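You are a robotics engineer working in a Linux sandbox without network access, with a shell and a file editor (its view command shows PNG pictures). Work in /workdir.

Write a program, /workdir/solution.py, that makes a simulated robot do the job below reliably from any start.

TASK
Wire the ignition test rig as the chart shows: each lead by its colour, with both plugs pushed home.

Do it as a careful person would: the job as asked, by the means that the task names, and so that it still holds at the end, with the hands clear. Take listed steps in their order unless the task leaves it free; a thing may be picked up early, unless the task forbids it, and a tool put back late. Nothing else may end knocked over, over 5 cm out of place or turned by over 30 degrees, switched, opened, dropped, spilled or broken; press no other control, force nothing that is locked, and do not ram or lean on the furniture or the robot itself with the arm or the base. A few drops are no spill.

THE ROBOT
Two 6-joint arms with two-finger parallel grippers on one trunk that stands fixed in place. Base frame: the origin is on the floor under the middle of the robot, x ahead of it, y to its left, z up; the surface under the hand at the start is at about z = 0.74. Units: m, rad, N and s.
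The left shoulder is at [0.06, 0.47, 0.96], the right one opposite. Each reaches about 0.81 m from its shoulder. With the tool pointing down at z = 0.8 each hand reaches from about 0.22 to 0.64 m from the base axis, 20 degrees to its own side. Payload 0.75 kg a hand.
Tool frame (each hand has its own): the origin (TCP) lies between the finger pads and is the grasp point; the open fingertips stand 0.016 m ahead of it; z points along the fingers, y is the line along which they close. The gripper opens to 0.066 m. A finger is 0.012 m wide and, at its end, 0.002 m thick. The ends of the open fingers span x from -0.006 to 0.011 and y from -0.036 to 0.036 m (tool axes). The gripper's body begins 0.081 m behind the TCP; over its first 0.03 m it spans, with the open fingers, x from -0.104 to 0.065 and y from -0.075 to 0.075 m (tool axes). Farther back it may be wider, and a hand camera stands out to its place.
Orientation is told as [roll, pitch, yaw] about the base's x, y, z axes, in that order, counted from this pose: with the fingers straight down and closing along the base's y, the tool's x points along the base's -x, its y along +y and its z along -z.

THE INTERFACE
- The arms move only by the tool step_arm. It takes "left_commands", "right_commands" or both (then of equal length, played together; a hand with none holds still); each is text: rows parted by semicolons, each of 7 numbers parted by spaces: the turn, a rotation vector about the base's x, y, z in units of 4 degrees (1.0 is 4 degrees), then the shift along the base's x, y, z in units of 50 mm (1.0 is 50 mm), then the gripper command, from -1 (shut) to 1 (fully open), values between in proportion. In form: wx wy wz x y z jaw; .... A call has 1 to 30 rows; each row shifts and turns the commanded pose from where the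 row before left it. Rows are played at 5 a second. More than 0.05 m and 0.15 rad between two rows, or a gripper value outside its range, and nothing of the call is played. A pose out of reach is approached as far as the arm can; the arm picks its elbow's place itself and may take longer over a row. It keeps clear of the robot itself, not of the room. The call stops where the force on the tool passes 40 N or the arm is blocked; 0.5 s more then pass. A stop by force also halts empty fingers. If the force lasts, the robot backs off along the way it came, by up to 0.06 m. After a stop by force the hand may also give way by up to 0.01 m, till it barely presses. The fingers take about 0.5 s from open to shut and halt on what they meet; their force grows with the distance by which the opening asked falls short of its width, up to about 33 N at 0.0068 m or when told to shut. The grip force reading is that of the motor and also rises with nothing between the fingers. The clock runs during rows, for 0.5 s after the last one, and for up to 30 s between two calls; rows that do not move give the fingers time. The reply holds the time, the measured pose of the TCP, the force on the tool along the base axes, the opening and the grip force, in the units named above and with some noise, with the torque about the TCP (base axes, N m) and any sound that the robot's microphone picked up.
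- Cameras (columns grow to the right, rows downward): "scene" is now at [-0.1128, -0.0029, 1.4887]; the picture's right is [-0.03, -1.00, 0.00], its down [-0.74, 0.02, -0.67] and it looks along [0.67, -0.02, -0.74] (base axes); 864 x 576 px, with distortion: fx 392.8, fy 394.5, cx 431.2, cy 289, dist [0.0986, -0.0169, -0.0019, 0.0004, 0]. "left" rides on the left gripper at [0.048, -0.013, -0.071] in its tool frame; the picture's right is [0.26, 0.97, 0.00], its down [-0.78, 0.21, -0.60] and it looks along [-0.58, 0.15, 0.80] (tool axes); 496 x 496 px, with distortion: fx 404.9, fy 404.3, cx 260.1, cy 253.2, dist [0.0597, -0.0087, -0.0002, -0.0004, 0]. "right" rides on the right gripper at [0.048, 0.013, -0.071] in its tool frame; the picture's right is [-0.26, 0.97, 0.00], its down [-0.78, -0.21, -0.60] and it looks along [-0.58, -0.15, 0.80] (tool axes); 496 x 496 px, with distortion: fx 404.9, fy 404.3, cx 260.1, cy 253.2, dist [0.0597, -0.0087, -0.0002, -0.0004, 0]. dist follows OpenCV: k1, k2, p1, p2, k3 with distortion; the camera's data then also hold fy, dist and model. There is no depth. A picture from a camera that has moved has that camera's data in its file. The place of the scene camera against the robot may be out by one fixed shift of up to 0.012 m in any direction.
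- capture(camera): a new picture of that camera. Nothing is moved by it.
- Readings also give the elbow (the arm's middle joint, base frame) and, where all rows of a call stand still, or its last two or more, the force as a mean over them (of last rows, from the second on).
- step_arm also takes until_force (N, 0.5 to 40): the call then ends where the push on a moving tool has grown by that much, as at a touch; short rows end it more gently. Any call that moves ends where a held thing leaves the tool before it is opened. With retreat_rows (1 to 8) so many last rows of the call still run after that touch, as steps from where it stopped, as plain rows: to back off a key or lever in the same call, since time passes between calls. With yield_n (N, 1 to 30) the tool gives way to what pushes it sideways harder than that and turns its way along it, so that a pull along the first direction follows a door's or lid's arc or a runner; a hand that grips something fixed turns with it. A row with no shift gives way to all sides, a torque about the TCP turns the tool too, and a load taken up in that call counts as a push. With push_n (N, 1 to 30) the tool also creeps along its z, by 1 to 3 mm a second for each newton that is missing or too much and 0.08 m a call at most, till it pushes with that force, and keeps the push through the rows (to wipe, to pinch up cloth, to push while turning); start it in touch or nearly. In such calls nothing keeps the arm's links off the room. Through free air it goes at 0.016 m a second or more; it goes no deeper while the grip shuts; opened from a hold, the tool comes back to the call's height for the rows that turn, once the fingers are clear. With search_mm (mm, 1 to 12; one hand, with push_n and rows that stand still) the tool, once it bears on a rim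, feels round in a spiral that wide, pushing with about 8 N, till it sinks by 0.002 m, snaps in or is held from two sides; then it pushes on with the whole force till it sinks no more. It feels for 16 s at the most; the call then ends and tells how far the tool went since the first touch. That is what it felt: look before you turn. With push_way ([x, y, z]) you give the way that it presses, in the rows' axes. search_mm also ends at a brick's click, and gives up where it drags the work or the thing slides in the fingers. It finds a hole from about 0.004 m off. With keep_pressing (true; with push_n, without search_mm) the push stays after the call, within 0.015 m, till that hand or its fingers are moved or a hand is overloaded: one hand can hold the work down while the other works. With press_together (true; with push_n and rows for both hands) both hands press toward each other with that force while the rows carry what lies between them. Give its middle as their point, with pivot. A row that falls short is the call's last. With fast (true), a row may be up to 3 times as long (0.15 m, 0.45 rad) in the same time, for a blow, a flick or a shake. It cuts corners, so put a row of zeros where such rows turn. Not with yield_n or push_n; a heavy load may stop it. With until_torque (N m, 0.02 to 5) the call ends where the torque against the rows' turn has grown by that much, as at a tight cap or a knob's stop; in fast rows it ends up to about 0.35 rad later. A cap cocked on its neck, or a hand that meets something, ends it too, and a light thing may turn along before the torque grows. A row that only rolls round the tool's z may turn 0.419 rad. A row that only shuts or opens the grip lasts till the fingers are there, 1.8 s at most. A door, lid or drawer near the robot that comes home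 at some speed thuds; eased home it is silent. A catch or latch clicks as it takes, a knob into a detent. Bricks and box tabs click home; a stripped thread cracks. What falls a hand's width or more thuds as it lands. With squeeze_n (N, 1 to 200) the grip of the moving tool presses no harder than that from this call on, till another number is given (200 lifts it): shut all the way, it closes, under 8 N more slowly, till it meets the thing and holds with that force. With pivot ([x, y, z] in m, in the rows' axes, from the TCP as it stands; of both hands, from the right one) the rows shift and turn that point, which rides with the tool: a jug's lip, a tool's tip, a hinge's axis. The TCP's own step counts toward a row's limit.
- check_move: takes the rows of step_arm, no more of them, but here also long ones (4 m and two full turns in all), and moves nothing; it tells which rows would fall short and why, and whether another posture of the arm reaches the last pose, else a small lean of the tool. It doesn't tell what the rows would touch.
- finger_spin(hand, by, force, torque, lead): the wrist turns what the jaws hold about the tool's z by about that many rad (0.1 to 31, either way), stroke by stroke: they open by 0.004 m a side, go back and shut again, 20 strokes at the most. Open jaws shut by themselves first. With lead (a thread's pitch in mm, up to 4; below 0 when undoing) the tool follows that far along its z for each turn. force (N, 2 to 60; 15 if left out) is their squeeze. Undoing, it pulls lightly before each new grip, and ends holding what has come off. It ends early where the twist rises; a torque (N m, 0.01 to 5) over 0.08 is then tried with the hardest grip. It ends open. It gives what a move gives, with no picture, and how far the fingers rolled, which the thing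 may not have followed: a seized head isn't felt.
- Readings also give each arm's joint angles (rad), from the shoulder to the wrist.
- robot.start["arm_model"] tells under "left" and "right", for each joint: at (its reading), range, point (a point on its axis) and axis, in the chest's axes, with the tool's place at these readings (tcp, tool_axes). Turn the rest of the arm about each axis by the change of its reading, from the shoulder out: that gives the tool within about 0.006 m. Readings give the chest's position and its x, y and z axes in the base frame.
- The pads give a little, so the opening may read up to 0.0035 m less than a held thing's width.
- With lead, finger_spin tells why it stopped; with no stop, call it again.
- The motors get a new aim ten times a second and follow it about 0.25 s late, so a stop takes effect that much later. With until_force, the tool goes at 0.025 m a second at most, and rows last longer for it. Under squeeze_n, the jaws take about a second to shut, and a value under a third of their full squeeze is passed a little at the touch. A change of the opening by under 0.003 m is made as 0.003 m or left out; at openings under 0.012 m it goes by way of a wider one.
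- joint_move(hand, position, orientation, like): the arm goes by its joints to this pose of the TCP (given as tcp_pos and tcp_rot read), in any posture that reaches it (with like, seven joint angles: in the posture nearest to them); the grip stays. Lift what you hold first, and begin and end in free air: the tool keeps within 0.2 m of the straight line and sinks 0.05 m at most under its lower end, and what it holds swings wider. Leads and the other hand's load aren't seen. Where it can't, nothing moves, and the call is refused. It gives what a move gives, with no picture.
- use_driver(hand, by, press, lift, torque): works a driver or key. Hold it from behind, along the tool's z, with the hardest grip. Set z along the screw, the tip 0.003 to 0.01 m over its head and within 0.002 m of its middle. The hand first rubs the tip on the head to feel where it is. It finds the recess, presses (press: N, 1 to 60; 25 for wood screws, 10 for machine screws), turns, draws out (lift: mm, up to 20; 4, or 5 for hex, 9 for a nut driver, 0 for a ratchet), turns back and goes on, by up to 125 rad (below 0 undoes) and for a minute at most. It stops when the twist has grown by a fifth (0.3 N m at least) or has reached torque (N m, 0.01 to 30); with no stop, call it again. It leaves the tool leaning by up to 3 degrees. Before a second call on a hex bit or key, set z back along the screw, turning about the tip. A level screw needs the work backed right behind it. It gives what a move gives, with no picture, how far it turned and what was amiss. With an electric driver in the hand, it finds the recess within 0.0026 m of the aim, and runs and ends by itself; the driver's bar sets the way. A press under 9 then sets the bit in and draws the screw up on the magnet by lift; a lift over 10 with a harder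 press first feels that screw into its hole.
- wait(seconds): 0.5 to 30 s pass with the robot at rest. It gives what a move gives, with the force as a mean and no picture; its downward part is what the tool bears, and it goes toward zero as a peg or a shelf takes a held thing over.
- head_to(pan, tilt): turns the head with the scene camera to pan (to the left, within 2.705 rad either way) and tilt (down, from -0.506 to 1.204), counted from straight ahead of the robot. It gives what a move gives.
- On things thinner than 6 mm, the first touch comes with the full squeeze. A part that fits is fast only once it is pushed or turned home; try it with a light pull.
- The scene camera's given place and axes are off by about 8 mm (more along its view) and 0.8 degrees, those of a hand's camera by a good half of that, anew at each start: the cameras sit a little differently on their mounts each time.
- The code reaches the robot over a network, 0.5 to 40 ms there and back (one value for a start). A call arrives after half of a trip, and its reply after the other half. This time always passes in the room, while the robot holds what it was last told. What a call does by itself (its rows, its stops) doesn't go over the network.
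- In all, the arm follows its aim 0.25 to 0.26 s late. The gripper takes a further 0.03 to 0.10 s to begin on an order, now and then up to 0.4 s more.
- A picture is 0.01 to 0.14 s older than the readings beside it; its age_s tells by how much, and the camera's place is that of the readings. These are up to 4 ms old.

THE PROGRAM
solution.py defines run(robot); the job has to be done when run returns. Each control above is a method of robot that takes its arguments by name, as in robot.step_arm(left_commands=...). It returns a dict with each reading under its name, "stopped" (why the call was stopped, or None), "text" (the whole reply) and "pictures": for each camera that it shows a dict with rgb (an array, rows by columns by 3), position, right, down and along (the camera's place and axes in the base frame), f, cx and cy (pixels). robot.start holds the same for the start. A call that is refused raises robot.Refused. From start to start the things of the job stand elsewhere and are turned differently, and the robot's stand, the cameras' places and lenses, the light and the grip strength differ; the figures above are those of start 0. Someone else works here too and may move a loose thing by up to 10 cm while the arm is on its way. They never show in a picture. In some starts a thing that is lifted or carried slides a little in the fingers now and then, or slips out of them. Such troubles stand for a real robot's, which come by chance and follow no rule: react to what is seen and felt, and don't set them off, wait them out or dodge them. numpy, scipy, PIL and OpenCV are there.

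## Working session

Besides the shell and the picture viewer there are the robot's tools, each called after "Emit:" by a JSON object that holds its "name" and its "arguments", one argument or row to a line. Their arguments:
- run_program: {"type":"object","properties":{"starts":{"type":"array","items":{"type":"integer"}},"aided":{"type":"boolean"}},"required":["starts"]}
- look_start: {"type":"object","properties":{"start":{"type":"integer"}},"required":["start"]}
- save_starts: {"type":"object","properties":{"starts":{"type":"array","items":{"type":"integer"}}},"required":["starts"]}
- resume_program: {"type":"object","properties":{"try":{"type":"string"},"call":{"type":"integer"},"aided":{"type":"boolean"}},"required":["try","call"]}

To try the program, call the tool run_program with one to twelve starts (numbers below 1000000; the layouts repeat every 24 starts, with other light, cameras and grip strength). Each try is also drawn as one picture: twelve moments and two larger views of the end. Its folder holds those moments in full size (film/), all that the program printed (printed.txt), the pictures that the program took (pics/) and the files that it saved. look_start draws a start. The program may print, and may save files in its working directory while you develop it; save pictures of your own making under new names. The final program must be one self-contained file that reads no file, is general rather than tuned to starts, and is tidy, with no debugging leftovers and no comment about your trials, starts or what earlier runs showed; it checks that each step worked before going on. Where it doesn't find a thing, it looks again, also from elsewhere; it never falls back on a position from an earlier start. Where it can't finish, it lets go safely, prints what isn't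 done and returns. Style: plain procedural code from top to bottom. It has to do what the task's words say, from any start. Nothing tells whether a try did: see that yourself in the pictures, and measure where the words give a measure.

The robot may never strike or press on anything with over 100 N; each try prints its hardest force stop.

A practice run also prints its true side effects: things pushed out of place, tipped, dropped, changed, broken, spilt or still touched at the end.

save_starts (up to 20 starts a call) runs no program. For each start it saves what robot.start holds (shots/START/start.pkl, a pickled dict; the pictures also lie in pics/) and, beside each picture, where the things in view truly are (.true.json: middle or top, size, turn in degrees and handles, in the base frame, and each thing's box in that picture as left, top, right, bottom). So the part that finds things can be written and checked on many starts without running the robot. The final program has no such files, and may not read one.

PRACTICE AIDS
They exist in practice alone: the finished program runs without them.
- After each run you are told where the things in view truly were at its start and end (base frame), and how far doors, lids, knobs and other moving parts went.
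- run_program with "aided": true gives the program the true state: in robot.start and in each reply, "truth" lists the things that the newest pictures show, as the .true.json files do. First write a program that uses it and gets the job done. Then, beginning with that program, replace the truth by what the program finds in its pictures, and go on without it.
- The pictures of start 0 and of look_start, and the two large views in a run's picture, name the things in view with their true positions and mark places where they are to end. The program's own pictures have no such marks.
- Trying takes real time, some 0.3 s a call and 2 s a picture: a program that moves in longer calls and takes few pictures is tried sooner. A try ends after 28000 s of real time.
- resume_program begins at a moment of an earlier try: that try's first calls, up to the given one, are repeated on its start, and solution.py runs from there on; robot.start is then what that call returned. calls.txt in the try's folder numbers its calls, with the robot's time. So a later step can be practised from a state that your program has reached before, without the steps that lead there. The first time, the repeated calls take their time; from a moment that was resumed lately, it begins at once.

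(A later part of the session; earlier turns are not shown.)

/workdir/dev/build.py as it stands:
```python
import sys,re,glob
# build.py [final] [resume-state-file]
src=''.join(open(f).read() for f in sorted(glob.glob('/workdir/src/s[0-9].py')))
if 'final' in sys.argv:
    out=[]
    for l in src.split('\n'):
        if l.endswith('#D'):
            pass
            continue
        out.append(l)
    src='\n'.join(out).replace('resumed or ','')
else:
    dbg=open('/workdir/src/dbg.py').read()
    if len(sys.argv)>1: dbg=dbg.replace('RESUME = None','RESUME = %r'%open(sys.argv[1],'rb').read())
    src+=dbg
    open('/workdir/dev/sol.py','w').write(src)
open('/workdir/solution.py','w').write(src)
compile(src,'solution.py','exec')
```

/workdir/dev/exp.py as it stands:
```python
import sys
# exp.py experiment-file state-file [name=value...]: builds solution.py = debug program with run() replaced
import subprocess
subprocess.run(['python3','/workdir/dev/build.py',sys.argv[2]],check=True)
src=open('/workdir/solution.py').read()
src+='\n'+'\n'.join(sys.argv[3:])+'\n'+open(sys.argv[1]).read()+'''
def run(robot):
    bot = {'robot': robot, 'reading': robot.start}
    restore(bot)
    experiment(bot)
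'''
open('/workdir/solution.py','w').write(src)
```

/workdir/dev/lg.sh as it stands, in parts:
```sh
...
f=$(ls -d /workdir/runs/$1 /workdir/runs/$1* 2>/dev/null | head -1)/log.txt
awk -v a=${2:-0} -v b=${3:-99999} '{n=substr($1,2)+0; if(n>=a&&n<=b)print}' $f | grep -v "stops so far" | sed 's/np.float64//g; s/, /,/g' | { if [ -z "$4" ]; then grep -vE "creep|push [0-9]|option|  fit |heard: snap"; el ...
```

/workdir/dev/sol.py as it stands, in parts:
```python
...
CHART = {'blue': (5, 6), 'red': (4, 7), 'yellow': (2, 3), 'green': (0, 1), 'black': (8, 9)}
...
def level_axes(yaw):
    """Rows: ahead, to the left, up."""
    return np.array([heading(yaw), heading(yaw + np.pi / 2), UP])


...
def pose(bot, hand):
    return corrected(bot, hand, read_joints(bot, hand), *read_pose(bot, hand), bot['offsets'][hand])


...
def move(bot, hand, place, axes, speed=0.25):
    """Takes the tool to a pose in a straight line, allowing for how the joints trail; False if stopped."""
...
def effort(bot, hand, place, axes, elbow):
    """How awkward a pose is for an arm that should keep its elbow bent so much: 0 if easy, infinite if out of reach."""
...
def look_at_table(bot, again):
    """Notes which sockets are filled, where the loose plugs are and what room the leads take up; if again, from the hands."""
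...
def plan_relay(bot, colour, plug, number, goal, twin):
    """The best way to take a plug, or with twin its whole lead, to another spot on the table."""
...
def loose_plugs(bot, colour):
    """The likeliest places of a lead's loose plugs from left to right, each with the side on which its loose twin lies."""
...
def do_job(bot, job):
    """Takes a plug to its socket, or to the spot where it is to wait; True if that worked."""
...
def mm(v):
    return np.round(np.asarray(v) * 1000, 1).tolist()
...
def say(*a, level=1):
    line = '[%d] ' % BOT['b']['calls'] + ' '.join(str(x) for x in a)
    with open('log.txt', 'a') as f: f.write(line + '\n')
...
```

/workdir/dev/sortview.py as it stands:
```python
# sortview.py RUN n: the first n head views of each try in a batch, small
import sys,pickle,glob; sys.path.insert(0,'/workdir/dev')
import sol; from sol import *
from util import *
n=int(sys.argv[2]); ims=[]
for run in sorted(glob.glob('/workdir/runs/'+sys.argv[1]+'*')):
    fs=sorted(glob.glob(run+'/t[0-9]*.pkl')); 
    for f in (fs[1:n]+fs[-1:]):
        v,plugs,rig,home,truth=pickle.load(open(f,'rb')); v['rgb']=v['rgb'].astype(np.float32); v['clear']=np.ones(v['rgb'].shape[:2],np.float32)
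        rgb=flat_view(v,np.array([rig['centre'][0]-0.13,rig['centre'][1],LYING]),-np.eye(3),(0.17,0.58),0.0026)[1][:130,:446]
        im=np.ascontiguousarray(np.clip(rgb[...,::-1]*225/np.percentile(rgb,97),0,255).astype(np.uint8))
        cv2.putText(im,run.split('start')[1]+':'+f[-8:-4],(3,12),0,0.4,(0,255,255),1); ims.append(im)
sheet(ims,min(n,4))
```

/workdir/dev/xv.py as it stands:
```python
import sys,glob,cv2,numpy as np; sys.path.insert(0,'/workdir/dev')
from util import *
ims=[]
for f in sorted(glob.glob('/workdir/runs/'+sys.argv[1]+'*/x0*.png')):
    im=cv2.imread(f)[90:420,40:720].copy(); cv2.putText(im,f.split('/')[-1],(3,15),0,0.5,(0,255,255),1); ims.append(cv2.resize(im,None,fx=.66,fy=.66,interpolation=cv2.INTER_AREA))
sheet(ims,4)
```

```bash
cd /workdir; python3 dev/xv.py 030; grep -E "hoist|JOB" runs/030*/log.txt; awk '$1>=56 && $1<=70' runs/029_start23/calls.txt | tr '\n' ';'; echo; awk '$1>=56 && $1<=74' runs/030_start23/calls.txt | tr '\n' ';'
```

```text
[37] JOB green -1 [389.3, 508.3, 746.0]
[60] hoist 0 [407.0, 147.7, 1076.0] [409.9, 142.1, 1073.9] [ 0.92  0.16  1.43 -0.44  1.24  1.08] [-0.01  0.    0.  ]
[62] hoist 1 [429.5, 483.5, 1076.0] [429.6, 485.5, 1083.1] [-0.09 -0.32  1.93  0.13  0.98 -0.02] [ 0.03 -0.02 -0.01]
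[66] hoist 2 [429.5, 483.5, 1006.0] [427.7, 484.3, 1004.3] [-0.07 -0.29  2.17  0.12  0.69 -0.03] [ 0.01  0.   -0.  ]
[68] hoist 3 [339.5, 483.0, 916.0] [340.5, 481.8, 919.7] [-0.08 -0.46  2.63  0.15  0.39 -0.09] [-0.    0.01  0.  ]
[70] hoist 4 [339.3, 508.0, 846.0] [338.1, 507.8, 842.7] [-0.24 -0.15  2.73  1.67  0.13 -1.75] [ 0.   -0.01  0.  ]
[91] JOB black -1 [393.9, -351.7, 746.0]
[110] hoist 0 [391.8, -137.9, 1076.0] [394.7, -133.8, 1072.7] [ 0.97  0.16  1.44 -0.5   1.26  1.  ] [ 0.02  0.   -0.  ]
[112] hoist 1 [434.1, -376.5, 1076.0] [433.5, -378.1, 1083.7] [ 0.3  -0.26  1.88 -0.17  0.99  0.33] [-0.02 -0.01  0.01]
[116] hoist 2 [434.1, -376.5, 1006.0] [433.9, -377.6, 1003.8] [ 0.32 -0.21  2.11 -0.25  0.74  0.42] [ 0.   -0.01  0.  ]
[118] hoist 3 [344.1, -377.0, 916.0] [345.3, -376.4, 921.0] [ 0.48 -0.35  2.55 -0.57  0.5   0.89] [-0.    0.01  0.  ]
[120] hoist 4 [343.9, -352.0, 846.0] [341.9, -352.8, 842.0] [ 0.58 -0.04  2.62 -1.32  0.33  1.78] [ 0. -0. -0.]
56 76.5 s step_arm;57 77.6 s step_arm;58 78.7 s step_arm;59 81.6 s step_arm;60 85.2 s step_arm;61 86.5 s step_arm;62 88.2 s step_arm;63 92.1 s step_arm;64 97.1 s step_arm;65 98.4 s step_arm;66 99.1 s step_arm;67 99.8 s step_arm;68 100.5 s step_arm;69 101.2 s step_arm;70 101.9 s step_arm;
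56 70.7 s step_arm;57 71.7 s step_arm;58 72.8 s step_arm;59 75.8 s step_arm;60 75.8 s capture;61 79.4 s step_arm;62 79.4 s capture;63 79.4 s capture;64 79.8 s capture;65 81.1 s step_arm;66 81.1 s capture;67 83.0 s step_arm;68 83.0 s capture;69 86.8 s step_arm;70 86.8 s capture;71 92.0 s step_arm;72 92.9 s step_arm;73 93.6 s step_arm;74 94.3 s step_arm;
```

View /workdir/dev/a.png

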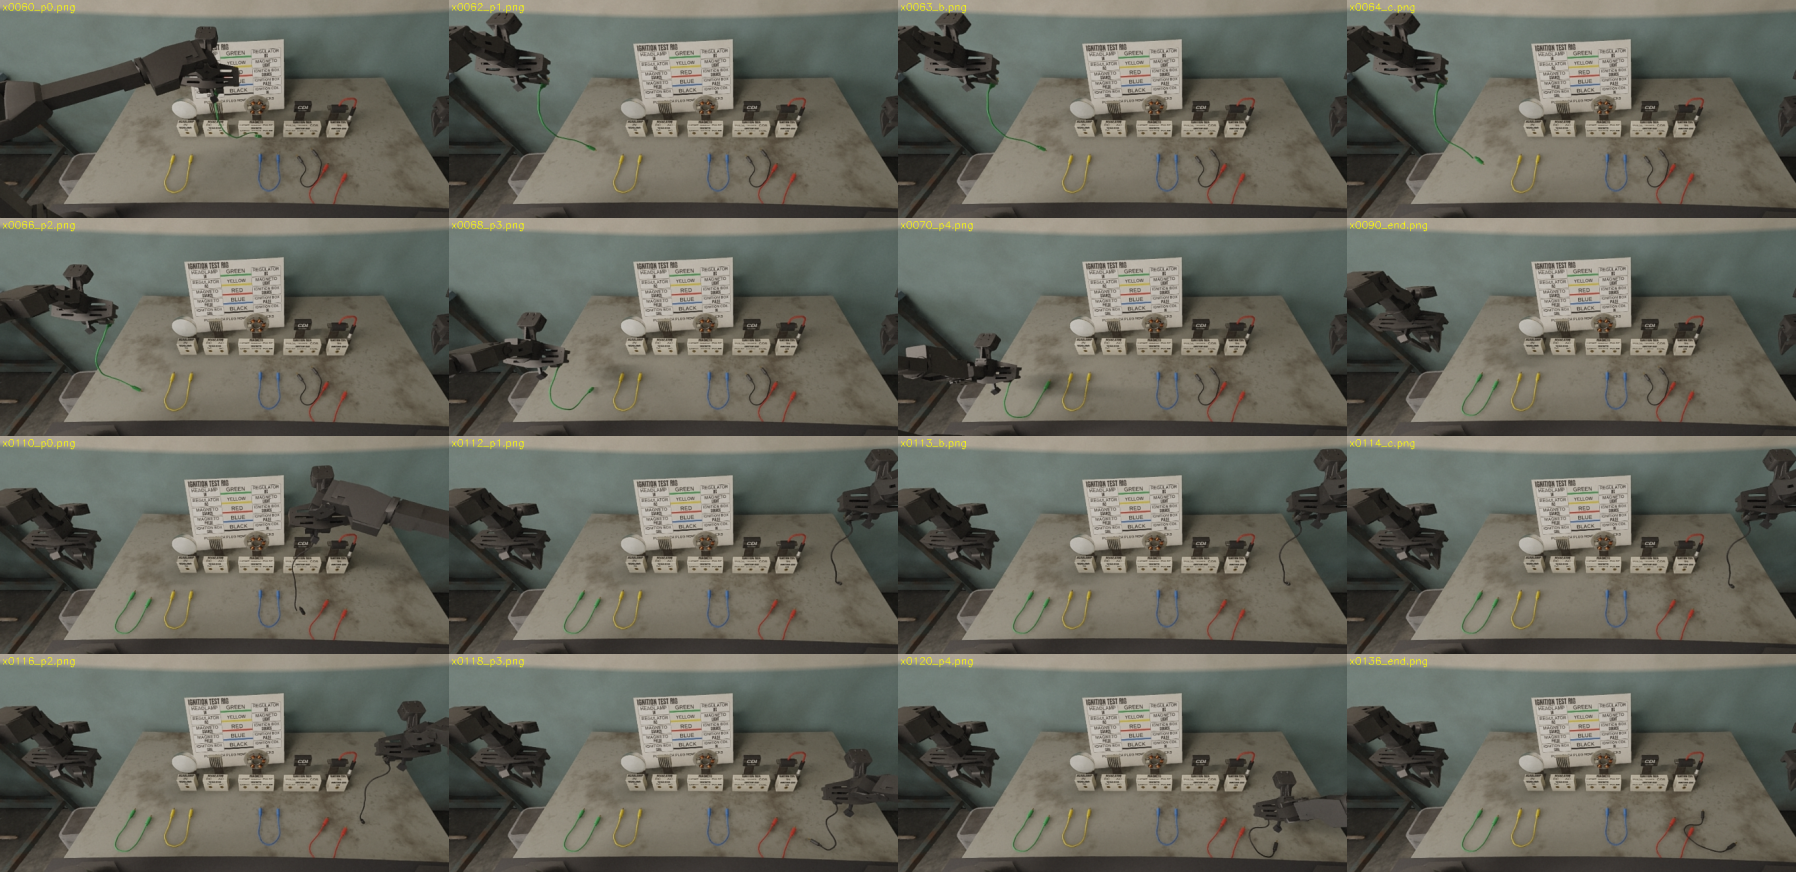

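```bash
cd /workdir; cat > dev/e12.py <<'EOF'
PATHS = {'B': [(0.07, 0.03, 0.33, 0.1), (0.07, 0.03, 0.25, 0.03), (-0.06, 0.03, 0.20, 0.08), (-0.06, 0.0, 0.10, 0.1)],
         'C': [(0.07, 0.04, 0.33, 0.08), (0.07, 0.04, 0.22, 0.025), (-0.07, 0.04, 0.20, 0.08), (-0.05, -0.02, 0.12, 0.08)]}
def hoist(bot, hand, spot, axes, twin):
    path = np.array(PATHS[bot['path']])
    way = spot + path[:, :3] * [1, twin, 1] @ level_axes(bot['rig']['yaw'])
    tops = np.linspace(np.r_[pose(bot, hand)[0][:2], way[0, 2]], way[0], 11)
    top = next((top for top in tops if effort(bot, hand, top, axes, 0.7) < 1), way[0])
    for stop, speed in zip([top, *way], [0.1, *path[:, 3]]):
        move(bot, hand, stop, axes, speed)
    return True

def experiment(bot):
    look_at_table(bot, False)
    for k in range(20):
        colour = ('green', 'black')[k % 2]; bot['path'] = 'BC'[k // 4 % 2]
        goal = {'green': (0.45, 0.12), 'black': (-0.42, -0.16)}[colour][k // 2 % 2]
        plugs = loose_plugs(bot, colour); plug = plugs[(k // 2 + k // 8) % 2]
        if plug['score'] < 0.5: plug = max(plugs, key=lambda p: p['score'])
        job = plan_relay(bot, colour, plug, CHART[colour][0], goal, plug['twin']); job.update(colour=colour, plug=plug)
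        if 'spot' not in job: continue
        ok = do_job(bot, job); look_at_table(bot, False)
        say('RES', bot['path'], colour, job['twin'], ok, mm(job['spot']), [(mm(p['place'] - job['spot'])[:2], round(p['yaw'], 1), round(p['score'], 2)) for p in loose_plugs(bot, colour)])
EOF
python3 dev/exp.py dev/e12.py runs/029_start20/state0036.pkl
```

```text
(no output)
```

Emit:
{"name": "resume_program", "arguments": {
  "try": "029_start20",
  "call": 36
}}

```text
start 20: the program ran to its end; ended at 1269 s after 851 calls; force stops 0; side effects: none; picture: runs/031_start20/film.png
truly, at the start (base frame, m): green test lead middle [0.353, 0.113, 0.743]; green bullet plug middle [0.423, 0.173, 0.746], turned -72.0 degrees; green bullet plug middle [0.445, 0.107, 0.746], turned -72.0 degrees; yellow test lead middle [0.365, 0.347, 0.743]; yellow bullet plug middle [0.457, 0.328, 0.746], turned -124.0 degrees; yellow bullet plug middle [0.418, 0.27, 0.746], turned -124.0 degrees; red test lead middle [0.317, -0.299, 0.743]; red bullet plug middle [0.399, -0.236, 0.746], turned -72.0 degrees; red bullet plug middle [0.42, -0.303, 0.746], turned -72.0 degrees; blue test lead middle [0.374, -0.009, 0.743]; blue bullet plug middle [0.459, 0.007, 0.746], turned -92.0 degrees; blue bullet plug middle [0.457, -0.062, 0.746], turned -92.0 degrees; black test lead middle [0.262, -0.02, 0.743]; black bullet plug middle [0.347, 0.018, 0.746], turned -88.0 degrees; black bullet plug middle [0.349, -0.052, 0.746], turned -88.0 degrees
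truly, at the end (base frame, m): green test lead middle [0.29, 0.166, 0.747]; green bullet plug middle [0.359, 0.212, 0.748], turned -84.0 degrees; green bullet plug middle [0.389, 0.146, 0.748], turned -84.0 degrees; yellow test lead middle [0.365, 0.347, 0.743]; yellow bullet plug middle [0.457, 0.328, 0.746], turned -124.0 degrees; yellow bullet plug middle [0.418, 0.27, 0.746], turned -124.0 degrees; red test lead middle [0.319, -0.305, 0.743]; red bullet plug middle [0.398, -0.236, 0.746], turned -66.0 degrees; red bullet plug middle [0.42, -0.303, 0.746], turned -68.0 degrees; blue test lead middle [0.298, 0.108, 0.743]; blue bullet plug middle [0.326, 0.033, 0.746], turned -170.0 degrees; blue bullet plug middle [0.311, 0.018, 0.746], turned -139.0 degrees; black test lead middle [0.292, -0.188, 0.745]; black bullet plug middle [0.391, -0.192, 0.746], turned 104.0 degrees; black bullet plug middle [0.359, -0.141, 0.746], turned 97.0 degrees
```

```bash
cd /workdir; grep -E "RES|STOP" runs/031*/log.txt | sed 's/np.float64//g' | cut -c1-200; python3 dev/sortview.py 031 20
```

```text
[82] RES B green -1 True [384.6, 512.7, 746.0] [([2.1, 2.6], (0.0), 0.77), ([-39.9, -81.4], (-0.1), 0.77)]
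[124] RES B black -1 True [392.7, -367.3, 746.0] [([-1.5, -0.9], (-0.1), 0.94), ([-48.0, -59.4], (-0.3), 0.86)]
[167] RES B green 1 True [387.9, 152.7, 746.0] [([-119.7, 130.1], (1.3), 0.83), ([0.3, -1.9], (0.0), 0.79)]
[205] RES B black 1 True [391.1, -187.3, 746.0] [([-32.8, 53.1], (0.0), 0.9), ([0.2, -0.9], (0.1), 0.77)]
[252] RES C green -1 True [384.6, 512.7, 746.0] [([-2.4, 4.1], (-0.3), 0.8), ([-54.9, -69.4], (-0.4), 0.81)]
[296] RES C black -1 True [392.7, -367.3, 746.0] [([-0.0, -2.4], (-0.1), 0.93), ([-51.0, -80.4], (-0.4), 0.95)]
[339] RES C green 1 True [387.9, 152.7, 746.0] [([-55.2, 59.6], (0.3), 0.78), ([-2.7, -1.9], (0.3), 0.79)]
[377] RES C black 1 True [391.1, -187.3, 746.0] [([-110.8, 84.6], (1.0), 0.91), ([-2.8, -3.9], (0.4), 0.64)]
[427] RES B green 1 True [385.4, 432.7, 746.0] [([-46.6, 51.1], (0.0), 0.79), ([-1.6, 0.1], (0.3), 0.79)]
[467] RES B black 1 True [393.5, -447.3, 746.0] [([-153.7, 119.6], (1.4), 0.97), ([-2.2, 1.1], (0.1), 0.9)]
[512] RES B green -1 True [387.2, 232.7, 746.0] [([-0.5, -2.4], (0.0), 0.77), ([-24.5, -75.9], (0.0), 0.75)]
[529] RES B black -1 False [390.3, -107.3, 746.0] [([-150.6, -220.4], (1.4), 0.97), ([0.9, -338.9], (0.1), 0.91)]
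[578] RES C green 1 True [385.4, 432.7, 746.0] [([-13.6, 48.1], (-0.1), 0.8), ([-0.1, 0.1], (0.1), 0.8)]
[621] RES C black 1 True [393.5, -447.3, 746.0] [([-36.7, -7.9], (-0.3), 0.9), ([-134.2, -21.4], (-2.7), 0.57)]
[668] RES C green -1 True [387.2, 232.7, 746.0] [([-5.0, 0.6], (-0.4), 0.76), ([-74.0, -62.4], (-0.4), 0.78)]
[709] RES C black -1 True [390.3, -107.3, 746.0] [([-3.6, -2.9], (-0.7), 0.94), ([-90.6, -61.4], (-1.0), 0.97)]
[757] RES B green -1 True [384.6, 512.7, 746.0] [([-0.9, 5.6], (-0.3), 0.79), ([-47.4, -61.9], (-0.3), 0.81)]
[799] RES B black -1 True [392.7, -367.3, 746.0] [([-0.0, 0.6], (0.0), 0.91), ([-42.0, -110.4], (-0.5), 0.84)]
[846] RES B green 1 True [387.9, 152.7, 746.0] [([-32.7, 64.1], (0.0), 0.77), ([-1.2, -0.4], (0.1), 0.76)]
[887] RES B black 1 True [391.1, -187.3, 746.0] [([-35.8, 50.1], (0.1), 0.85), ([-1.3, -0.9], (0.3), 0.68)]
```

View /workdir/dev/a.png

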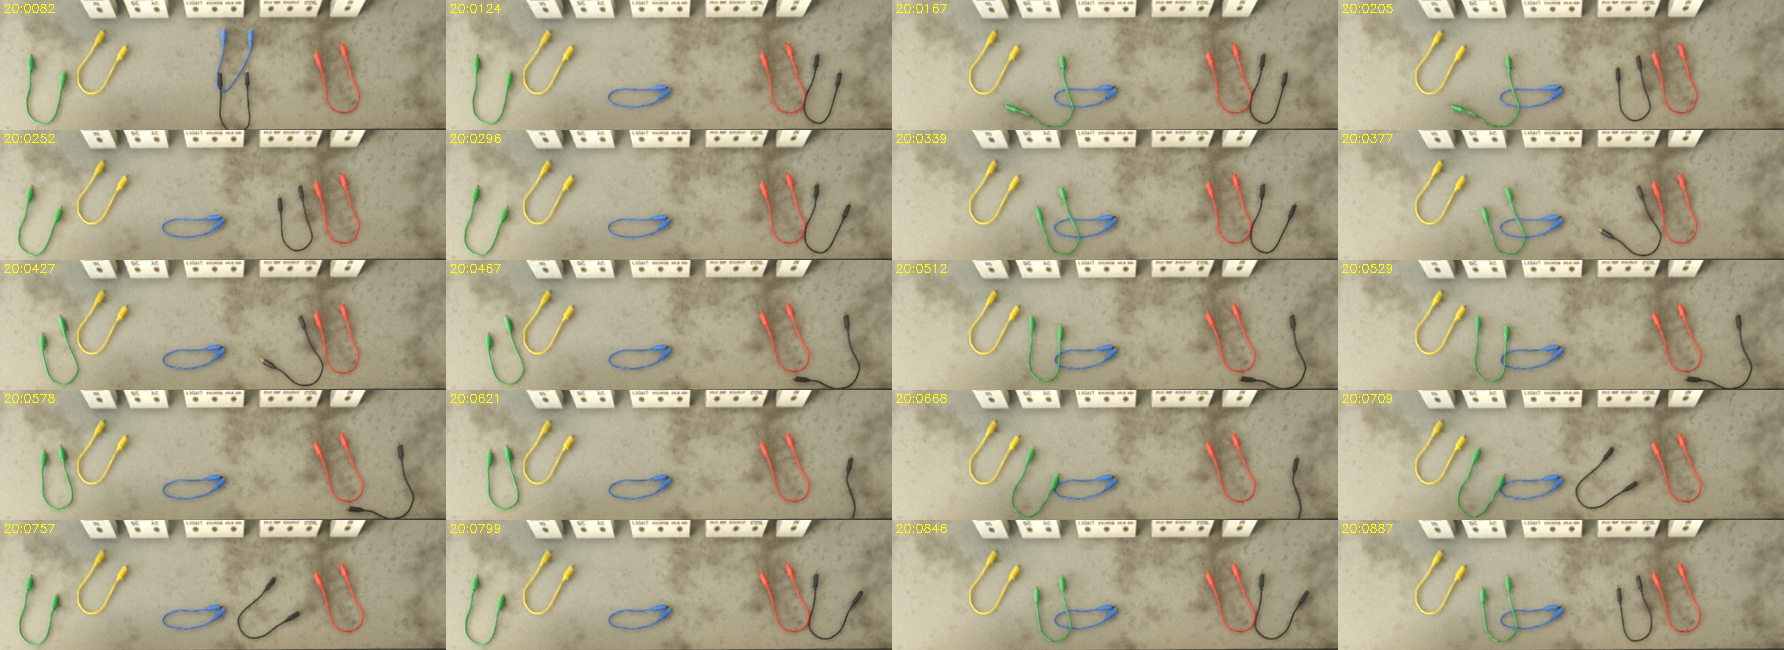

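```bash
cd /workdir; wc -l src/*.py; cat src/s0.py src/s1.py
```

```text
   42 src/dbg.py
   94 src/s0.py
  181 src/s1.py
  143 src/s2.py
  184 src/s3.py
  217 src/s4.py
  232 src/s5.py
  370 src/s6.py
 1463 total
"""Wires the ignition test rig: five coloured leads, ten plugs pushed home.

The socket row is found with the head camera and then surveyed with both hand cameras, which also
calibrates the arms. Each plug is then found, picked up, aimed by sight and pushed in till it snaps.
"""
import itertools
import pickle, time, os  #D

import cv2
import numpy as np
from scipy import ndimage
from scipy.optimize import least_squares
from scipy.spatial.transform import Rotation

# The rig's sockets from left to right, their places along its front, and the chart from the middle of the row outward.
SOCKETS = ('headlamp in', 'regulator DC', 'regulator AC', 'magneto light', 'magneto source', 'magneto pulse',
           'ignition box pulse', 'ignition box source', 'ignition box coil', 'ignition coil in')
ROW = np.array([0.312, 0.216, 0.168, 0.072, 0.024, -0.024, -0.120, -0.168, -0.216, -0.312])
CHART = {'blue': (5, 6), 'red': (4, 7), 'yellow': (2, 3), 'green': (0, 1), 'black': (8, 9)}
COLOURS = {number: colour for colour, numbers in CHART.items() for number in numbers}
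HUES = {'red': 3.0, 'yellow': 54.0, 'green': 141.0, 'blue': -141.0}

# Sizes in metres. A plug is measured along its axis from its middle.
TABLE, SOCKET_HEIGHT, BLOCK_TOP, PARTS_TOP = 0.74, 0.766, 0.812, 0.905
RING, BARREL, PIN = 0.0076, 0.006, 0.0017
TIP, FRONT, REAR, TAIL = 0.025, 0.0138, -0.0132, -0.024
LYING = TABLE + BARREL
LONGEST_LEAD, LOOP_DEPTH, LEAD_WIDTH, CHEST_EDGE = 0.36, 0.15, 0.08, 0.23

# The arms: the joints that move, how far each trails its aim (rad), and its stiffness (N m / rad).
SIDE = {'left': 1, 'right': -1}
JOINTS = [0, 1, 3, 4, 5, 6]
PLAY = np.array([0.001, 0.012, 0.0045, 0.001, 0.001, 0.001])
STIFFNESS = np.array([69.0, 235.0, 285.0, 52.0, 120.0, 5.5])

# The grippers, in the tool's frame.
FULL_OPENING, LOOK_OPENING, NARROW_OPENING = 0.066, 0.036, 0.021
FINGER_FRONT, FINGER_REAR, FINGER_END = -0.0014, 0.0085, 0.016
GRASP = np.array([0.0035, 0.0, 0.0115])
SIGHT = np.array([-0.007, 0.0, 0.072])

# Survey looks of the left hand (the right one mirrors them): place along the row, yaw, lean, roll, distance.
SURVEY = ((0.27, 0.0, 0.3, 0.0, 0.15), (0.19, 0.4, 0.6, 0.1, 0.08), (0.19, -0.1, 0.4, -0.1, 0.07),
          (0.12, -0.4, 0.35, -0.2, 0.13), (0.025, 0.0, 0.4, -0.35, 0.1), (-0.02, -0.3, 0.6, -0.3, 0.12))

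# The way down that lays a hanging lead in a U: ahead of the held plug's spot, towards the other plug, and above.
LAYING = np.array([(0.04, 0.025, 0.33), (0.04, 0.025, 0.26), (-0.05, 0.025, 0.17), (-0.05, 0.0, 0.1)])

# How far the hand leans back from a plug, the aims tried round a socket's hole and the side loads that rock a plug (left, up).
LEANS = (0.45, 0.58)
AIMS = ((0, 0), (0, 0), (0, 0.0015), (0, -0.0015))
ROCKING = ((0, -1), (0, -1), (0.5, -0.7), (0.6, 0), (0.5, 0.7), (0, 1), (0, 1), (-0.5, 0.7), (-0.6, 0), (-0.5, -0.7), (0, 0))
MOST_JOBS, MOST_SETBACKS, MOST_HOISTS = 50, 24, 5

UP = np.array([0.0, 0.0, 1.0])
FINGERS_DOWN = np.diag([-1.0, 1.0, -1.0])


# Geometry

def unit(v):
    return v / np.linalg.norm(v, axis=-1, keepdims=True)


def ramp(x, low, high):
    return np.clip((x - low) / (high - low), 0, 1)


def wrap(angle):
    return (angle + np.pi) % (2 * np.pi) - np.pi


def heading(yaw):
    return np.array([np.cos(yaw), np.sin(yaw), 0.0])


def level_axes(yaw):
    """Rows: ahead, to the left, up."""
    return np.array([heading(yaw), heading(yaw + np.pi / 2), UP])


def attitude(yaw=0.0, lean=0.0, roll=0.0):
    """Tool axes for a level plug heading along yaw: the hand leans back from it and rolls about it."""
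    return Rotation.from_euler('yxz', [-lean, roll, yaw]).as_matrix() @ FINGERS_DOWN


def turn_between(a, b):
    return cv2.Rodrigues(b @ a.T)[0].ravel()


def damped_solve(matrix, wanted):
    return np.linalg.solve(matrix.T @ matrix + 1e-5 * np.eye(matrix.shape[1]), matrix.T @ wanted)


# The arms

def forward(bot, hand, q):
    """Place and axes of the tool at these joint angles, and the Jacobian."""
    model = bot['model'][hand]
    turn, shift = np.eye(3), np.array(bot['reading']['chest position'])
    points, axes = [], []
    for angle, j in zip(q, JOINTS):
        point, axis = np.array(model['point'][j]), unit(np.array(model['axis'][j]))
        points.append(turn @ point + shift)
        axes.append(turn @ axis)
        step = cv2.Rodrigues(axis * (angle - model['at'][j]))[0]
        shift = shift + turn @ (point - step @ point)
        turn = turn @ step
    tcp = turn @ model['tcp'] + shift
    jacobian = np.hstack([np.cross(axes, tcp - np.array(points)), axes]).T
    return tcp, turn @ np.array(model['tool_axes']).T, jacobian


def inverse(bot, hand, q, place, axes):
    """Joint angles near q for a pose, and whether they reach it."""
    q = np.array(q)
    for _ in range(30):
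        tcp, now, jacobian = forward(bot, hand, q)
        error = np.r_[place - tcp, turn_between(now, axes)]
        if np.abs(error).max() < 2e-5:
            break
        step = damped_solve(jacobian, error)
        q += step * min(1.0, 0.5 / np.abs(step).max())
        q[2] = max(q[2], 0.25)
    return q, np.abs(error).max() < 0.002


def posture(bot, hand, place, axes, near=None):
    """Joint angles for a pose with the forearm little twisted (or staying near given angles), and whether they work."""
    wrist = place - 0.2 * axes[:, 2] - bot['model'][hand]['point'][0]
    waist = -np.arctan2(wrist[1], wrist[0])
    seed = [waist, 0.0, 1.3, 0.0, 0.8, wrap(waist + np.arctan2(-axes[0, 1], axes[1, 1]))]
    q, reached = inverse(bot, hand, seed if near is None else near, place, axes)
    low, high = np.array(bot['model'][hand]['range'])[JOINTS].T + bot['offsets'][hand]
    near = np.zeros(6) if near is None else near

    def outside(angles):
        return np.any((angles < low + 0.06) | (angles > high - 0.06))

    q = min(wrap(q), wrap(q * [1, 1, 1, 1, -1, 1] + [0, 0, 0, np.pi, 0, np.pi]),
            key=lambda angles: 100 * outside(angles) + abs(angles[3]) + 0.3 * abs(angles[3] - near[3]))
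    return q, reached and not outside(q)


def read_joints(bot, hand):
    return np.array(bot['reading'][hand + '_joint angles'])[JOINTS]


def read_pose(bot, hand):
    reading = bot['reading']
    turn = Rotation.from_euler('xyz', reading[hand + '_tcp_rot']).as_matrix()
    return np.array(reading[hand + '_tcp_pos']), turn @ FINGERS_DOWN


def corrected(bot, hand, q, place, axes, offsets):
    """Where the tool truly is if the joint readings are out by these offsets."""
    read, true = forward(bot, hand, q), forward(bot, hand, q + offsets)
    return place + true[0] - read[0], true[1] @ read[1].T @ axes


def pose(bot, hand):
    return corrected(bot, hand, read_joints(bot, hand), *read_pose(bot, hand), bot['offsets'][hand])


def tool_point(bot, hand, point):
    place, axes = pose(bot, hand)
    return place + axes @ point


def width(bot, hand):
    return bot['reading'][hand + '_width']


def play_rows(bot, hand, steps):
    """Sends shifts and turns as rows; False if the robot stopped them."""
    jaw = 2 * bot['opening'][hand] / FULL_OPENING - 1
    rows = []
    for step in steps:
        parts = 1 + int(max(np.linalg.norm(step[:3]) / 0.049, np.linalg.norm(step[3:]) / 0.148))
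        rows += ['%.4f %.4f %.4f %.4f %.4f %.4f %.3f' % (*(step[3:] / parts / np.radians(4)), *(step[:3] / parts / 0.05), jaw)] * parts
    for first in range(0, len(rows), 30):
        bot['reading'] = bot['robot'].step_arm(**{hand + '_commands': ';'.join(rows[first:first + 30])})
        bot['calls'] += 1  #D
        note_sounds(bot, hand)  #D
        if bot['reading']['stopped']:
            bot['lag'][hand] = np.zeros(6)
            return False
    return True


def play_path(bot, hand, path):
    """Plays the differences along a path of joint readings."""
    poses = [forward(bot, hand, q) for q in path]
    return play_rows(bot, hand, [np.r_[b[0] - a[0], turn_between(a[1], b[1])] for a, b in zip(poses, poses[1:])])


def set_jaws(bot, hand, opening):
    bot['opening'][hand] = opening
    play_rows(bot, hand, [np.zeros(6)])


def nudge(bot, hand, shift):
    """A small shift of the aim; False if it was stopped."""
    q = read_joints(bot, hand)
    return play_path(bot, hand, [q, q + damped_solve(forward(bot, hand, q + bot['offsets'][hand])[2], np.r_[shift, 0, 0, 0])])


def move(bot, hand, place, axes, speed=0.25):
    """Takes the tool to a pose in a straight line, allowing for how the joints trail; False if stopped."""
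    start = read_joints(bot, hand) + bot['offsets'][hand]
    here, now = pose(bot, hand)
    origin, origin_axes, _ = forward(bot, hand, start)
    goal = posture(bot, hand, origin + place - here, axes @ now.T @ origin_axes, start)[0]
    way = forward(bot, hand, goal)[0] - origin
    count = 1 + int(max(np.linalg.norm(way) / (speed / 5), np.linalg.norm(goal - start) / 0.14))
    shares = np.linspace(0, 1, count + 1)
    path = start + np.outer(shares, goal - start)
    for q, share in zip(path, shares):
        for _ in range(3):
            tcp, _, jacobian = forward(bot, hand, q)
            q[:3] += np.clip(damped_solve(jacobian[:3, :3], origin + share * way - tcp), -0.2, 0.2)
    travel = path[-1] - path[max(count - 3, 0)]
    lag = np.where(np.abs(travel) > 0.0012, np.sign(travel) * PLAY, bot['lag'][hand] * 0.7)
    path += np.outer(shares, lag - bot['lag'][hand]) - bot['offsets'][hand]
    bot['lag'][hand] = lag
    return play_path(bot, hand, path)


def settle(bot, hand, place, axes, within=0.002, speed=0.25):
    """Moves and corrects till the tool is at the pose; False if it was stopped or stays far off."""
    for _ in range(4):
        here, now = pose(bot, hand)
        if np.linalg.norm(place - here) < within and np.linalg.norm(turn_between(now, axes)) < 0.012 + 3 * within:
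            return True
        if not move(bot, hand, place, axes, speed):
            return False
    return np.linalg.norm(place - pose(bot, hand)[0]) < within + 0.006


def travel(bot, hand, place, axes, height, within=0.004, speed=0.25):
    """Goes up to a height, across, and down to the pose."""
    here, now = pose(bot, hand)
    if here[2] < height - 0.01 and not move(bot, hand, here + (height - here[2]) * UP, now, speed):
        return False
    if not settle(bot, hand, place + max(height - place[2], 0) * UP, axes, 0.015, speed):
        return False
    return settle(bot, hand, place, axes, within, speed)


def creep(bot, hand, point, goal, way, beyond):
    """Steps a point of the tool along a line to a goal and at most so far beyond; returns how far the aim pressed on at a touch."""
    pressed, stalls = 0.0, 0
    for _ in range(30):
        off = tool_point(bot, hand, point) - goal
        along = off @ way
        if along > beyond:
            return 0.0
        step = np.clip(-0.45 * along, 0.0012, 0.004)
        free = nudge(bot, hand, step * way - (0.0 if stalls else 0.5) * (off - along * way))
        advance = (tool_point(bot, hand, point) - goal) @ way - along
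        pressed, stalls = (pressed + step - advance, stalls + 1) if advance < 0.4 * step else (0.0, 0)
        say('    creep', mm(off), 'pressed %.1f' % (pressed * 1000), 'force %.0f' % (bot['reading'][hand + '_force'] @ way), level=2)  #D
        if not free or (stalls >= 2 and pressed > 0.0025) or (stalls and bot['reading'][hand + '_force'] @ way < -25):
            break
    return max(pressed, 0.001)


def park(bot, hand):
    """Takes a hand up and aside, out of the head camera's view of the work."""
    place = np.array([0.32, 0.5 * SIDE[hand], 1.0])
    for _ in range(3):
        if np.linalg.norm(pose(bot, hand)[0] - place) < 0.04 or travel(bot, hand, place, attitude(), 0.87, 0.04):
            break
```

```bash
cd /workdir; cat src/s5.py
```

```text
# Choosing hands and postures

def effort(bot, hand, place, axes, elbow):
    """How awkward a pose is for an arm that should keep its elbow bent so much: 0 if easy, infinite if out of reach."""
    shoulder = np.array(bot['model'][hand]['point'][1]) + bot['reading']['chest position']
    if np.linalg.norm(place - 0.2 * axes[:, 2] - shoulder) > 0.6:
        return np.inf
    q, works = posture(bot, hand, place, axes)
    if not works or q[2] < 0.45:
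        return np.inf
    wrist = min(abs(q[4]), abs(q[4] - bot['offsets'][hand][4]))
    return (max(elbow - q[2], 0) / 0.12) ** 2 + (max(0.32 - wrist, 0) / 0.12) ** 2


def clearance(bot, place, axes):
    """The least gap between the gripper and the rig."""
    fingers = [finger_corners(side, NARROW_OPENING, length) for side in (1, -1) for length in (0.015, 0.03, 0.045, 0.06)]
    body = list(itertools.product((-0.104, 0.065), (-0.075, 0.075), (-0.081, -0.11)))
    points = place + np.vstack(fingers + [body]) @ axes.T
    behind = (points - bot['rig']['centre']) @ heading(bot['rig']['yaw'])
    return min(np.maximum(-behind, points[:, 2] - BLOCK_TOP).min(), np.maximum(0.042 - behind, points[:, 2] - PARTS_TOP).min())


def plan_push(bot, hand, number, lean):
    """The cost and the best roll for pushing a plug into a socket; under the headlamp the hand has to lean far back."""
    key = (hand, number, lean)
    if SOCKETS[number] == 'headlamp in' and lean < max(LEANS):
        return np.inf, 0.0
    if key not in bot['pushes']:
        rig, options = bot['rig'], []
        for roll in np.array([0, -0.15, 0.15, -0.3, 0.3, -0.45, -0.6]) * SIDE[hand]:
            axes = attitude(rig['yaw'], lean, roll)
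            seated = socket_place(rig, number) - FRONT * heading(rig['yaw']) - axes @ GRASP
            cost = max(effort(bot, hand, seated - back * heading(rig['yaw']), axes, 1.0) for back in (0, 0.03))
            options.append((cost + 2 * abs(roll) + 4 * (lean - LEANS[0]), roll))
        bot['pushes'][key] = min(options)
    return bot['pushes'][key]


def plan_grasp(bot, hand, place, yaw, lean):
    """The cost and the best roll for grasping or laying down a plug on the table."""
    best = (np.inf, 0.0)
    for roll in (0, -0.1, 0.1, -0.2, 0.2):
        if 25 * roll ** 2 < best[0]:
            axes = attitude(yaw, lean, roll)
            tcp = np.r_[place[:2], LYING] - axes @ GRASP
            gap = min(clearance(bot, tcp, axes), clearance(bot, tcp + axes @ (GRASP - SIGHT), axes))
            if gap > 0.002:
                best = min(best, (effort(bot, hand, tcp, axes, 0.7) + 25 * roll ** 2 + 2 * ramp(gap, 0.01, 0.002), roll))
    return best


def clutter(table, place, yaw, along, across, ignored=None):
    """How much of two strips beside a plug's axis is taken up by leads."""
    offsets = np.arange(*across, 0.002)
    s, t = np.meshgrid(np.arange(*along, 0.002), np.r_[offsets, -offsets])
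    points = place + s[..., None] * heading(yaw) + t[..., None] * heading(yaw + np.pi / 2)
    return float(sample(table['busy'][ignored], ((points - table['origin']) / table['cell'])[..., 1::-1]).mean())


def looks_from_above(bot):
    """Pictures of the whole table from the hands' cameras."""
    views = []
    for hand, side in SIDE.items():
        set_jaws(bot, hand, FULL_OPENING)
        for aside, yaw in ((0.42, 0.0), (0.22, 0.0), (0.14, -0.6)):
            if travel(bot, hand, np.array([0.34, aside * side, 1.03]), attitude(yaw * side, -0.3), 0.9, 0.02):
                view = covered(tool_look(bot, hand), *(finger_corners(finger, FULL_OPENING, 0.07, 0.004) for finger in (1, -1)))
                views.append(carried(view, *pose(bot, hand)))
        park(bot, hand)
    return views


def look_at_table(bot, again):
    """Notes which sockets are filled, where the loose plugs are and what room the leads take up; if again, from the hands."""
    cell, view = 0.0015, head_look(bot)
    bot['home'] = filled_sockets(bot['rig'], view)
    views = looks_from_above(bot) if again else []
    grids, looks = zip(*(table_maps(bot, each, cell) for each in views or [view]))
    maps = {colour: np.max([look[colour] for look in looks], axis=0).astype(np.float32) for colour in CHART}
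    bot['table'] = {'plugs': {colour: plug_candidates(maps[colour], grids[0], cell, 5) for colour in CHART if open_sockets(bot, colour)},
                    'busy': {ignored: np.max([maps[colour] for colour in CHART if colour != ignored], axis=0) for ignored in [None, *CHART]},
                    'origin': grids[0][0, 0], 'cell': cell}
    sketch_table(bot, view, maps if again else None)  #D


def open_sockets(bot, colour):
    return [number for number in CHART[colour] if number not in bot['home']]


def along_row(rig, place):
    return (place - rig['centre']) @ heading(rig['yaw'] + np.pi / 2)


def in_loop(rig, colour, place):
    """Whether a plug at this place would be covered by a lead's loop once that is wired."""
    left, right = ROW[list(CHART[colour])]
    return right - 0.02 < along_row(rig, place) < left + 0.02 and (rig['centre'] - place) @ heading(rig['yaw']) < LOOP_DEPTH + 0.025


def setbacks(bot, colour, plug, **alike):
    """How many jobs of a kind have failed on the plug at this place."""
    return sum(job['colour'] == colour and np.linalg.norm(job['plug']['place'] - plug['place']) < 0.02
               and all(job.get(key) == value for key, value in alike.items()) for job in bot['failed'])


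def pushers(bot, number):
    """The ways to push a plug into a socket, each with what it costs more than the best: cost, roll, hand and lean."""
    ways = sorted((*plan_push(bot, hand, number, lean), hand, lean) for hand in SIDE for lean in LEANS)
    return [(cost - ways[0][0], *way) for cost, *way in ways if cost < np.inf]


def free_spots(bot, colour, goal, twin):
    """Spots for a plug near a place along the row, each with a price, cheapest first.

    With twin 1 or -1 they are for a hoisted lead, whose other plug comes down to the left or the right."""
    rig, axes, spots = bot['rig'], level_axes(bot['rig']['yaw']), []
    anchors = [socket_place(rig, number) for number in CHART[colour] if number in bot['home'] and not twin]
    wired = [other for other in CHART if other != colour and not open_sockets(bot, other)]
    for back, along in itertools.product(np.arange(0.08, 0.21, 0.02), np.arange(-0.54, 0.541, 0.02)):
        spot = np.r_[(rig['centre'] + [-back, along, 0] @ axes)[:2], LYING]
        if spot[0] > 0.33 and abs(spot[1]) < 0.63 and back > 0.11 * abs(twin) and all(np.linalg.norm(spot - anchor) < 0.2 for anchor in anchors):
            middle = spot + twin * LEAD_WIDTH / 2 * axes[1]
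            taken = (80 * clutter(bot['table'], middle, rig['yaw'], (-0.14, 0.03), (0.001, 0.06), colour) if twin else
                     8 * clutter(bot['table'], spot, rig['yaw'], (-0.03, 0.03), (0.001, 0.026)))
            spots.append((taken + (25 if twin else 3) * abs(along_row(rig, middle) - goal) + 12 * abs(back - 0.12)
                          + 0.5 * any(in_loop(rig, other, spot) for other in wired), spot))
    return sorted(spots, key=lambda entry: entry[0])[:120]


def plan_laying(bot, hand, lean, number, spots, twin, limit=np.inf):
    """The best of these spots for a hand to lay a plug on, so that one that reaches its socket can take it up; None if over the limit."""
    yaw, best = bot['rig']['yaw'], None
    takers = [way for way in pushers(bot, number) if way[0] < 2]
    for price, spot in spots:
        if price >= limit:
            break
        cost, roll = plan_grasp(bot, hand, spot, yaw, lean)
        if price + cost < limit:
            cost += price + min(plan_grasp(bot, taker, spot, yaw, tilt)[0] + extra for extra, _, taker, tilt in takers)
            cost += effort(bot, hand, spot + LAYING[0], attitude(yaw, lean, roll), 0.6) if twin else 0
            if cost < limit:
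                best, limit = {'cost': cost, 'spot': spot, 'roll': roll, 'twin': twin}, cost
    return best


def plan_relay(bot, colour, plug, number, goal, twin):
    """The best way to take a plug, or with twin its whole lead, to another spot on the table."""
    spots, best = free_spots(bot, colour, goal, twin), {'cost': np.inf}
    for hand, lean in itertools.product(SIDE, LEANS + (0.2, -0.1)):
        cost = (plan_grasp(bot, hand, plug['place'], plug['yaw'], lean)[0] + 0.5 * (lean not in LEANS)
                + setbacks(bot, colour, plug, hand=hand, lean=lean))
        laying = cost < best['cost'] and plan_laying(bot, hand, lean, number, spots, twin, best['cost'] - cost)
        if laying:
            best = dict(laying, cost=cost + laying['cost'], hand=hand, lean=lean)
    return best


def plan_job(bot, colour, plug, number):
    """The cheapest way to get a plug into a socket, or else nearer to it."""
    best = {'cost': np.inf}
    for cost, roll, hand, lean in pushers(bot, number):
        if cost < best['cost']:
            cost += plan_grasp(bot, hand, plug['place'], plug['yaw'], lean)[0] + setbacks(bot, colour, plug, hand=hand, lean=lean)
            if cost < best['cost']:
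                best = {'cost': cost, 'hand': hand, 'lean': lean, 'roll': roll}
    if best['cost'] > 3:
        relay = plan_relay(bot, colour, plug, number, ROW[number], 0)
        if relay['cost'] + 2 < best['cost'] and np.linalg.norm(relay['spot'] - plug['place']) > 0.015:
            return dict(relay, cost=relay['cost'] + 2)
    return best


def loose_plugs(bot, colour):
    """The likeliest places of a lead's loose plugs from left to right, each with the side on which its loose twin lies."""
    def merit(plugs):
        ends = [plug['place'] for plug in plugs] + [socket_place(bot['rig'], number) for number in CHART[colour] if number in bot['home']]
        return (sum(plug['score'] - 0.15 * setbacks(bot, colour, plug, unseen=True) for plug in plugs)
                - (np.linalg.norm(ends[0] - ends[-1]) > LONGEST_LEAD))

    found, wanted = bot['table']['plugs'].get(colour), len(open_sockets(bot, colour))
    if not found:
        return []
    plugs = sorted(max(itertools.combinations(found, min(len(found), wanted)), key=merit), key=lambda plug: -plug['place'][1])
    return [dict(plug, twin=(wanted - 1) * (1 if (twin['place'] - plug['place']) @ heading(plug['yaw'] + np.pi / 2) > 0 else -1))
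            for plug, twin in zip(plugs, plugs[::-1])]


def trouble(bot, colour, plug):
    """How much speaks against taking this plug next."""
    return (8 * clutter(bot['table'], plug['place'], plug['yaw'], (-0.008, 0.009), (0.010, 0.017)) + 6 * ramp(plug['score'], 0.6, 0.2)
            + 2 * setbacks(bot, colour, plug) - 2 * (colour == bot['last']))


def waiting_place(bot, loose, colour):
    """Where along the row a loose lead is best kept, clear of the loose leads of inner sockets; and whether it lies among those."""
    sockets = ROW[list(CHART[colour])]
    side = np.sign(sockets.mean())
    inner = [other for other in list(CHART)[:list(CHART).index(colour)] if open_sockets(bot, other)]
    taken = [along for other in inner for along in [*ROW[list(CHART[other])], *(along_row(bot['rig'], plug['place']) for plug in loose[other])]]
    edge = min(max([side * along for along in taken], default=-np.inf), 0.39)
    astray = any(side * along_row(bot['rig'], plug['place']) < edge + 0.02 for plug in loose[colour])
    return side * max(edge + 0.105, side * sockets.mean()), astray


def choose_job(bot):
    """The next plug to take. The leads are first put in the order of their sockets, so that no loop comes to lie on a loose plug."""
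    rig, options = bot['rig'], []
    loose = {colour: loose_plugs(bot, colour) for colour in CHART}
    for rank, (colour, plugs) in enumerate(loose.items()):
        sockets, hoists = open_sockets(bot, colour), bot['hoisted'].count(colour)
        bot['waiting'][colour], astray = waiting_place(bot, loose, colour)
        awkward = any(plug['score'] < 0.45 or (rig['centre'] - plug['place']) @ heading(rig['yaw']) < 0.04 for plug in plugs)
        if len(sockets) == 2 and hoists < MOST_HOISTS and (astray or bot['strikes'][colour] >= 2 or (awkward and hoists < 2)):
            options += [(trouble(bot, colour, plug) - 12 - 2 * min(rank, 3), colour, plug, sockets[plug['twin'] > 0], True) for plug in plugs]
        buried = sum(in_loop(rig, colour, plug['place']) for other in CHART if other != colour for plug in loose[other])
        for plug, number in zip(plugs, sockets) if len(plugs) == 2 else itertools.product(plugs, sockets):
            cost = trouble(bot, colour, plug)
            if len(sockets) == 2:
                towards_partner = (ROW[number] - along_row(rig, plug['place'])) * (1 if number == sockets[1] else -1)
                cost += 1 + 0.5 * rank + 4 * buried + 4 * ramp(towards_partner, 0.02, 0.1)
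            options.append((cost, colour, plug, number, False))
    best = {'cost': np.inf}
    for cost, colour, plug, number, whole in sorted(options, key=lambda option: option[0]):
        if cost < best['cost']:
            job = plan_relay(bot, colour, plug, number, bot['waiting'][colour], plug['twin']) if whole else plan_job(bot, colour, plug, number)
            job.update(cost=job['cost'] + cost, colour=colour, plug=plug, socket=number)
            say('  option', colour, number, mm(plug['place']), 'yaw %.2f score %.2f base %.2f job %.2f' % (plug['yaw'], plug['score'], cost, job['cost'] - cost), job.get('hand'), mm(job['spot']) if 'spot' in job else '', whole and mm(bot['waiting'][colour]), level=2)  #D
            best = min(best, job, key=lambda option: option['cost'])
    return best if best['cost'] < np.inf else None
```

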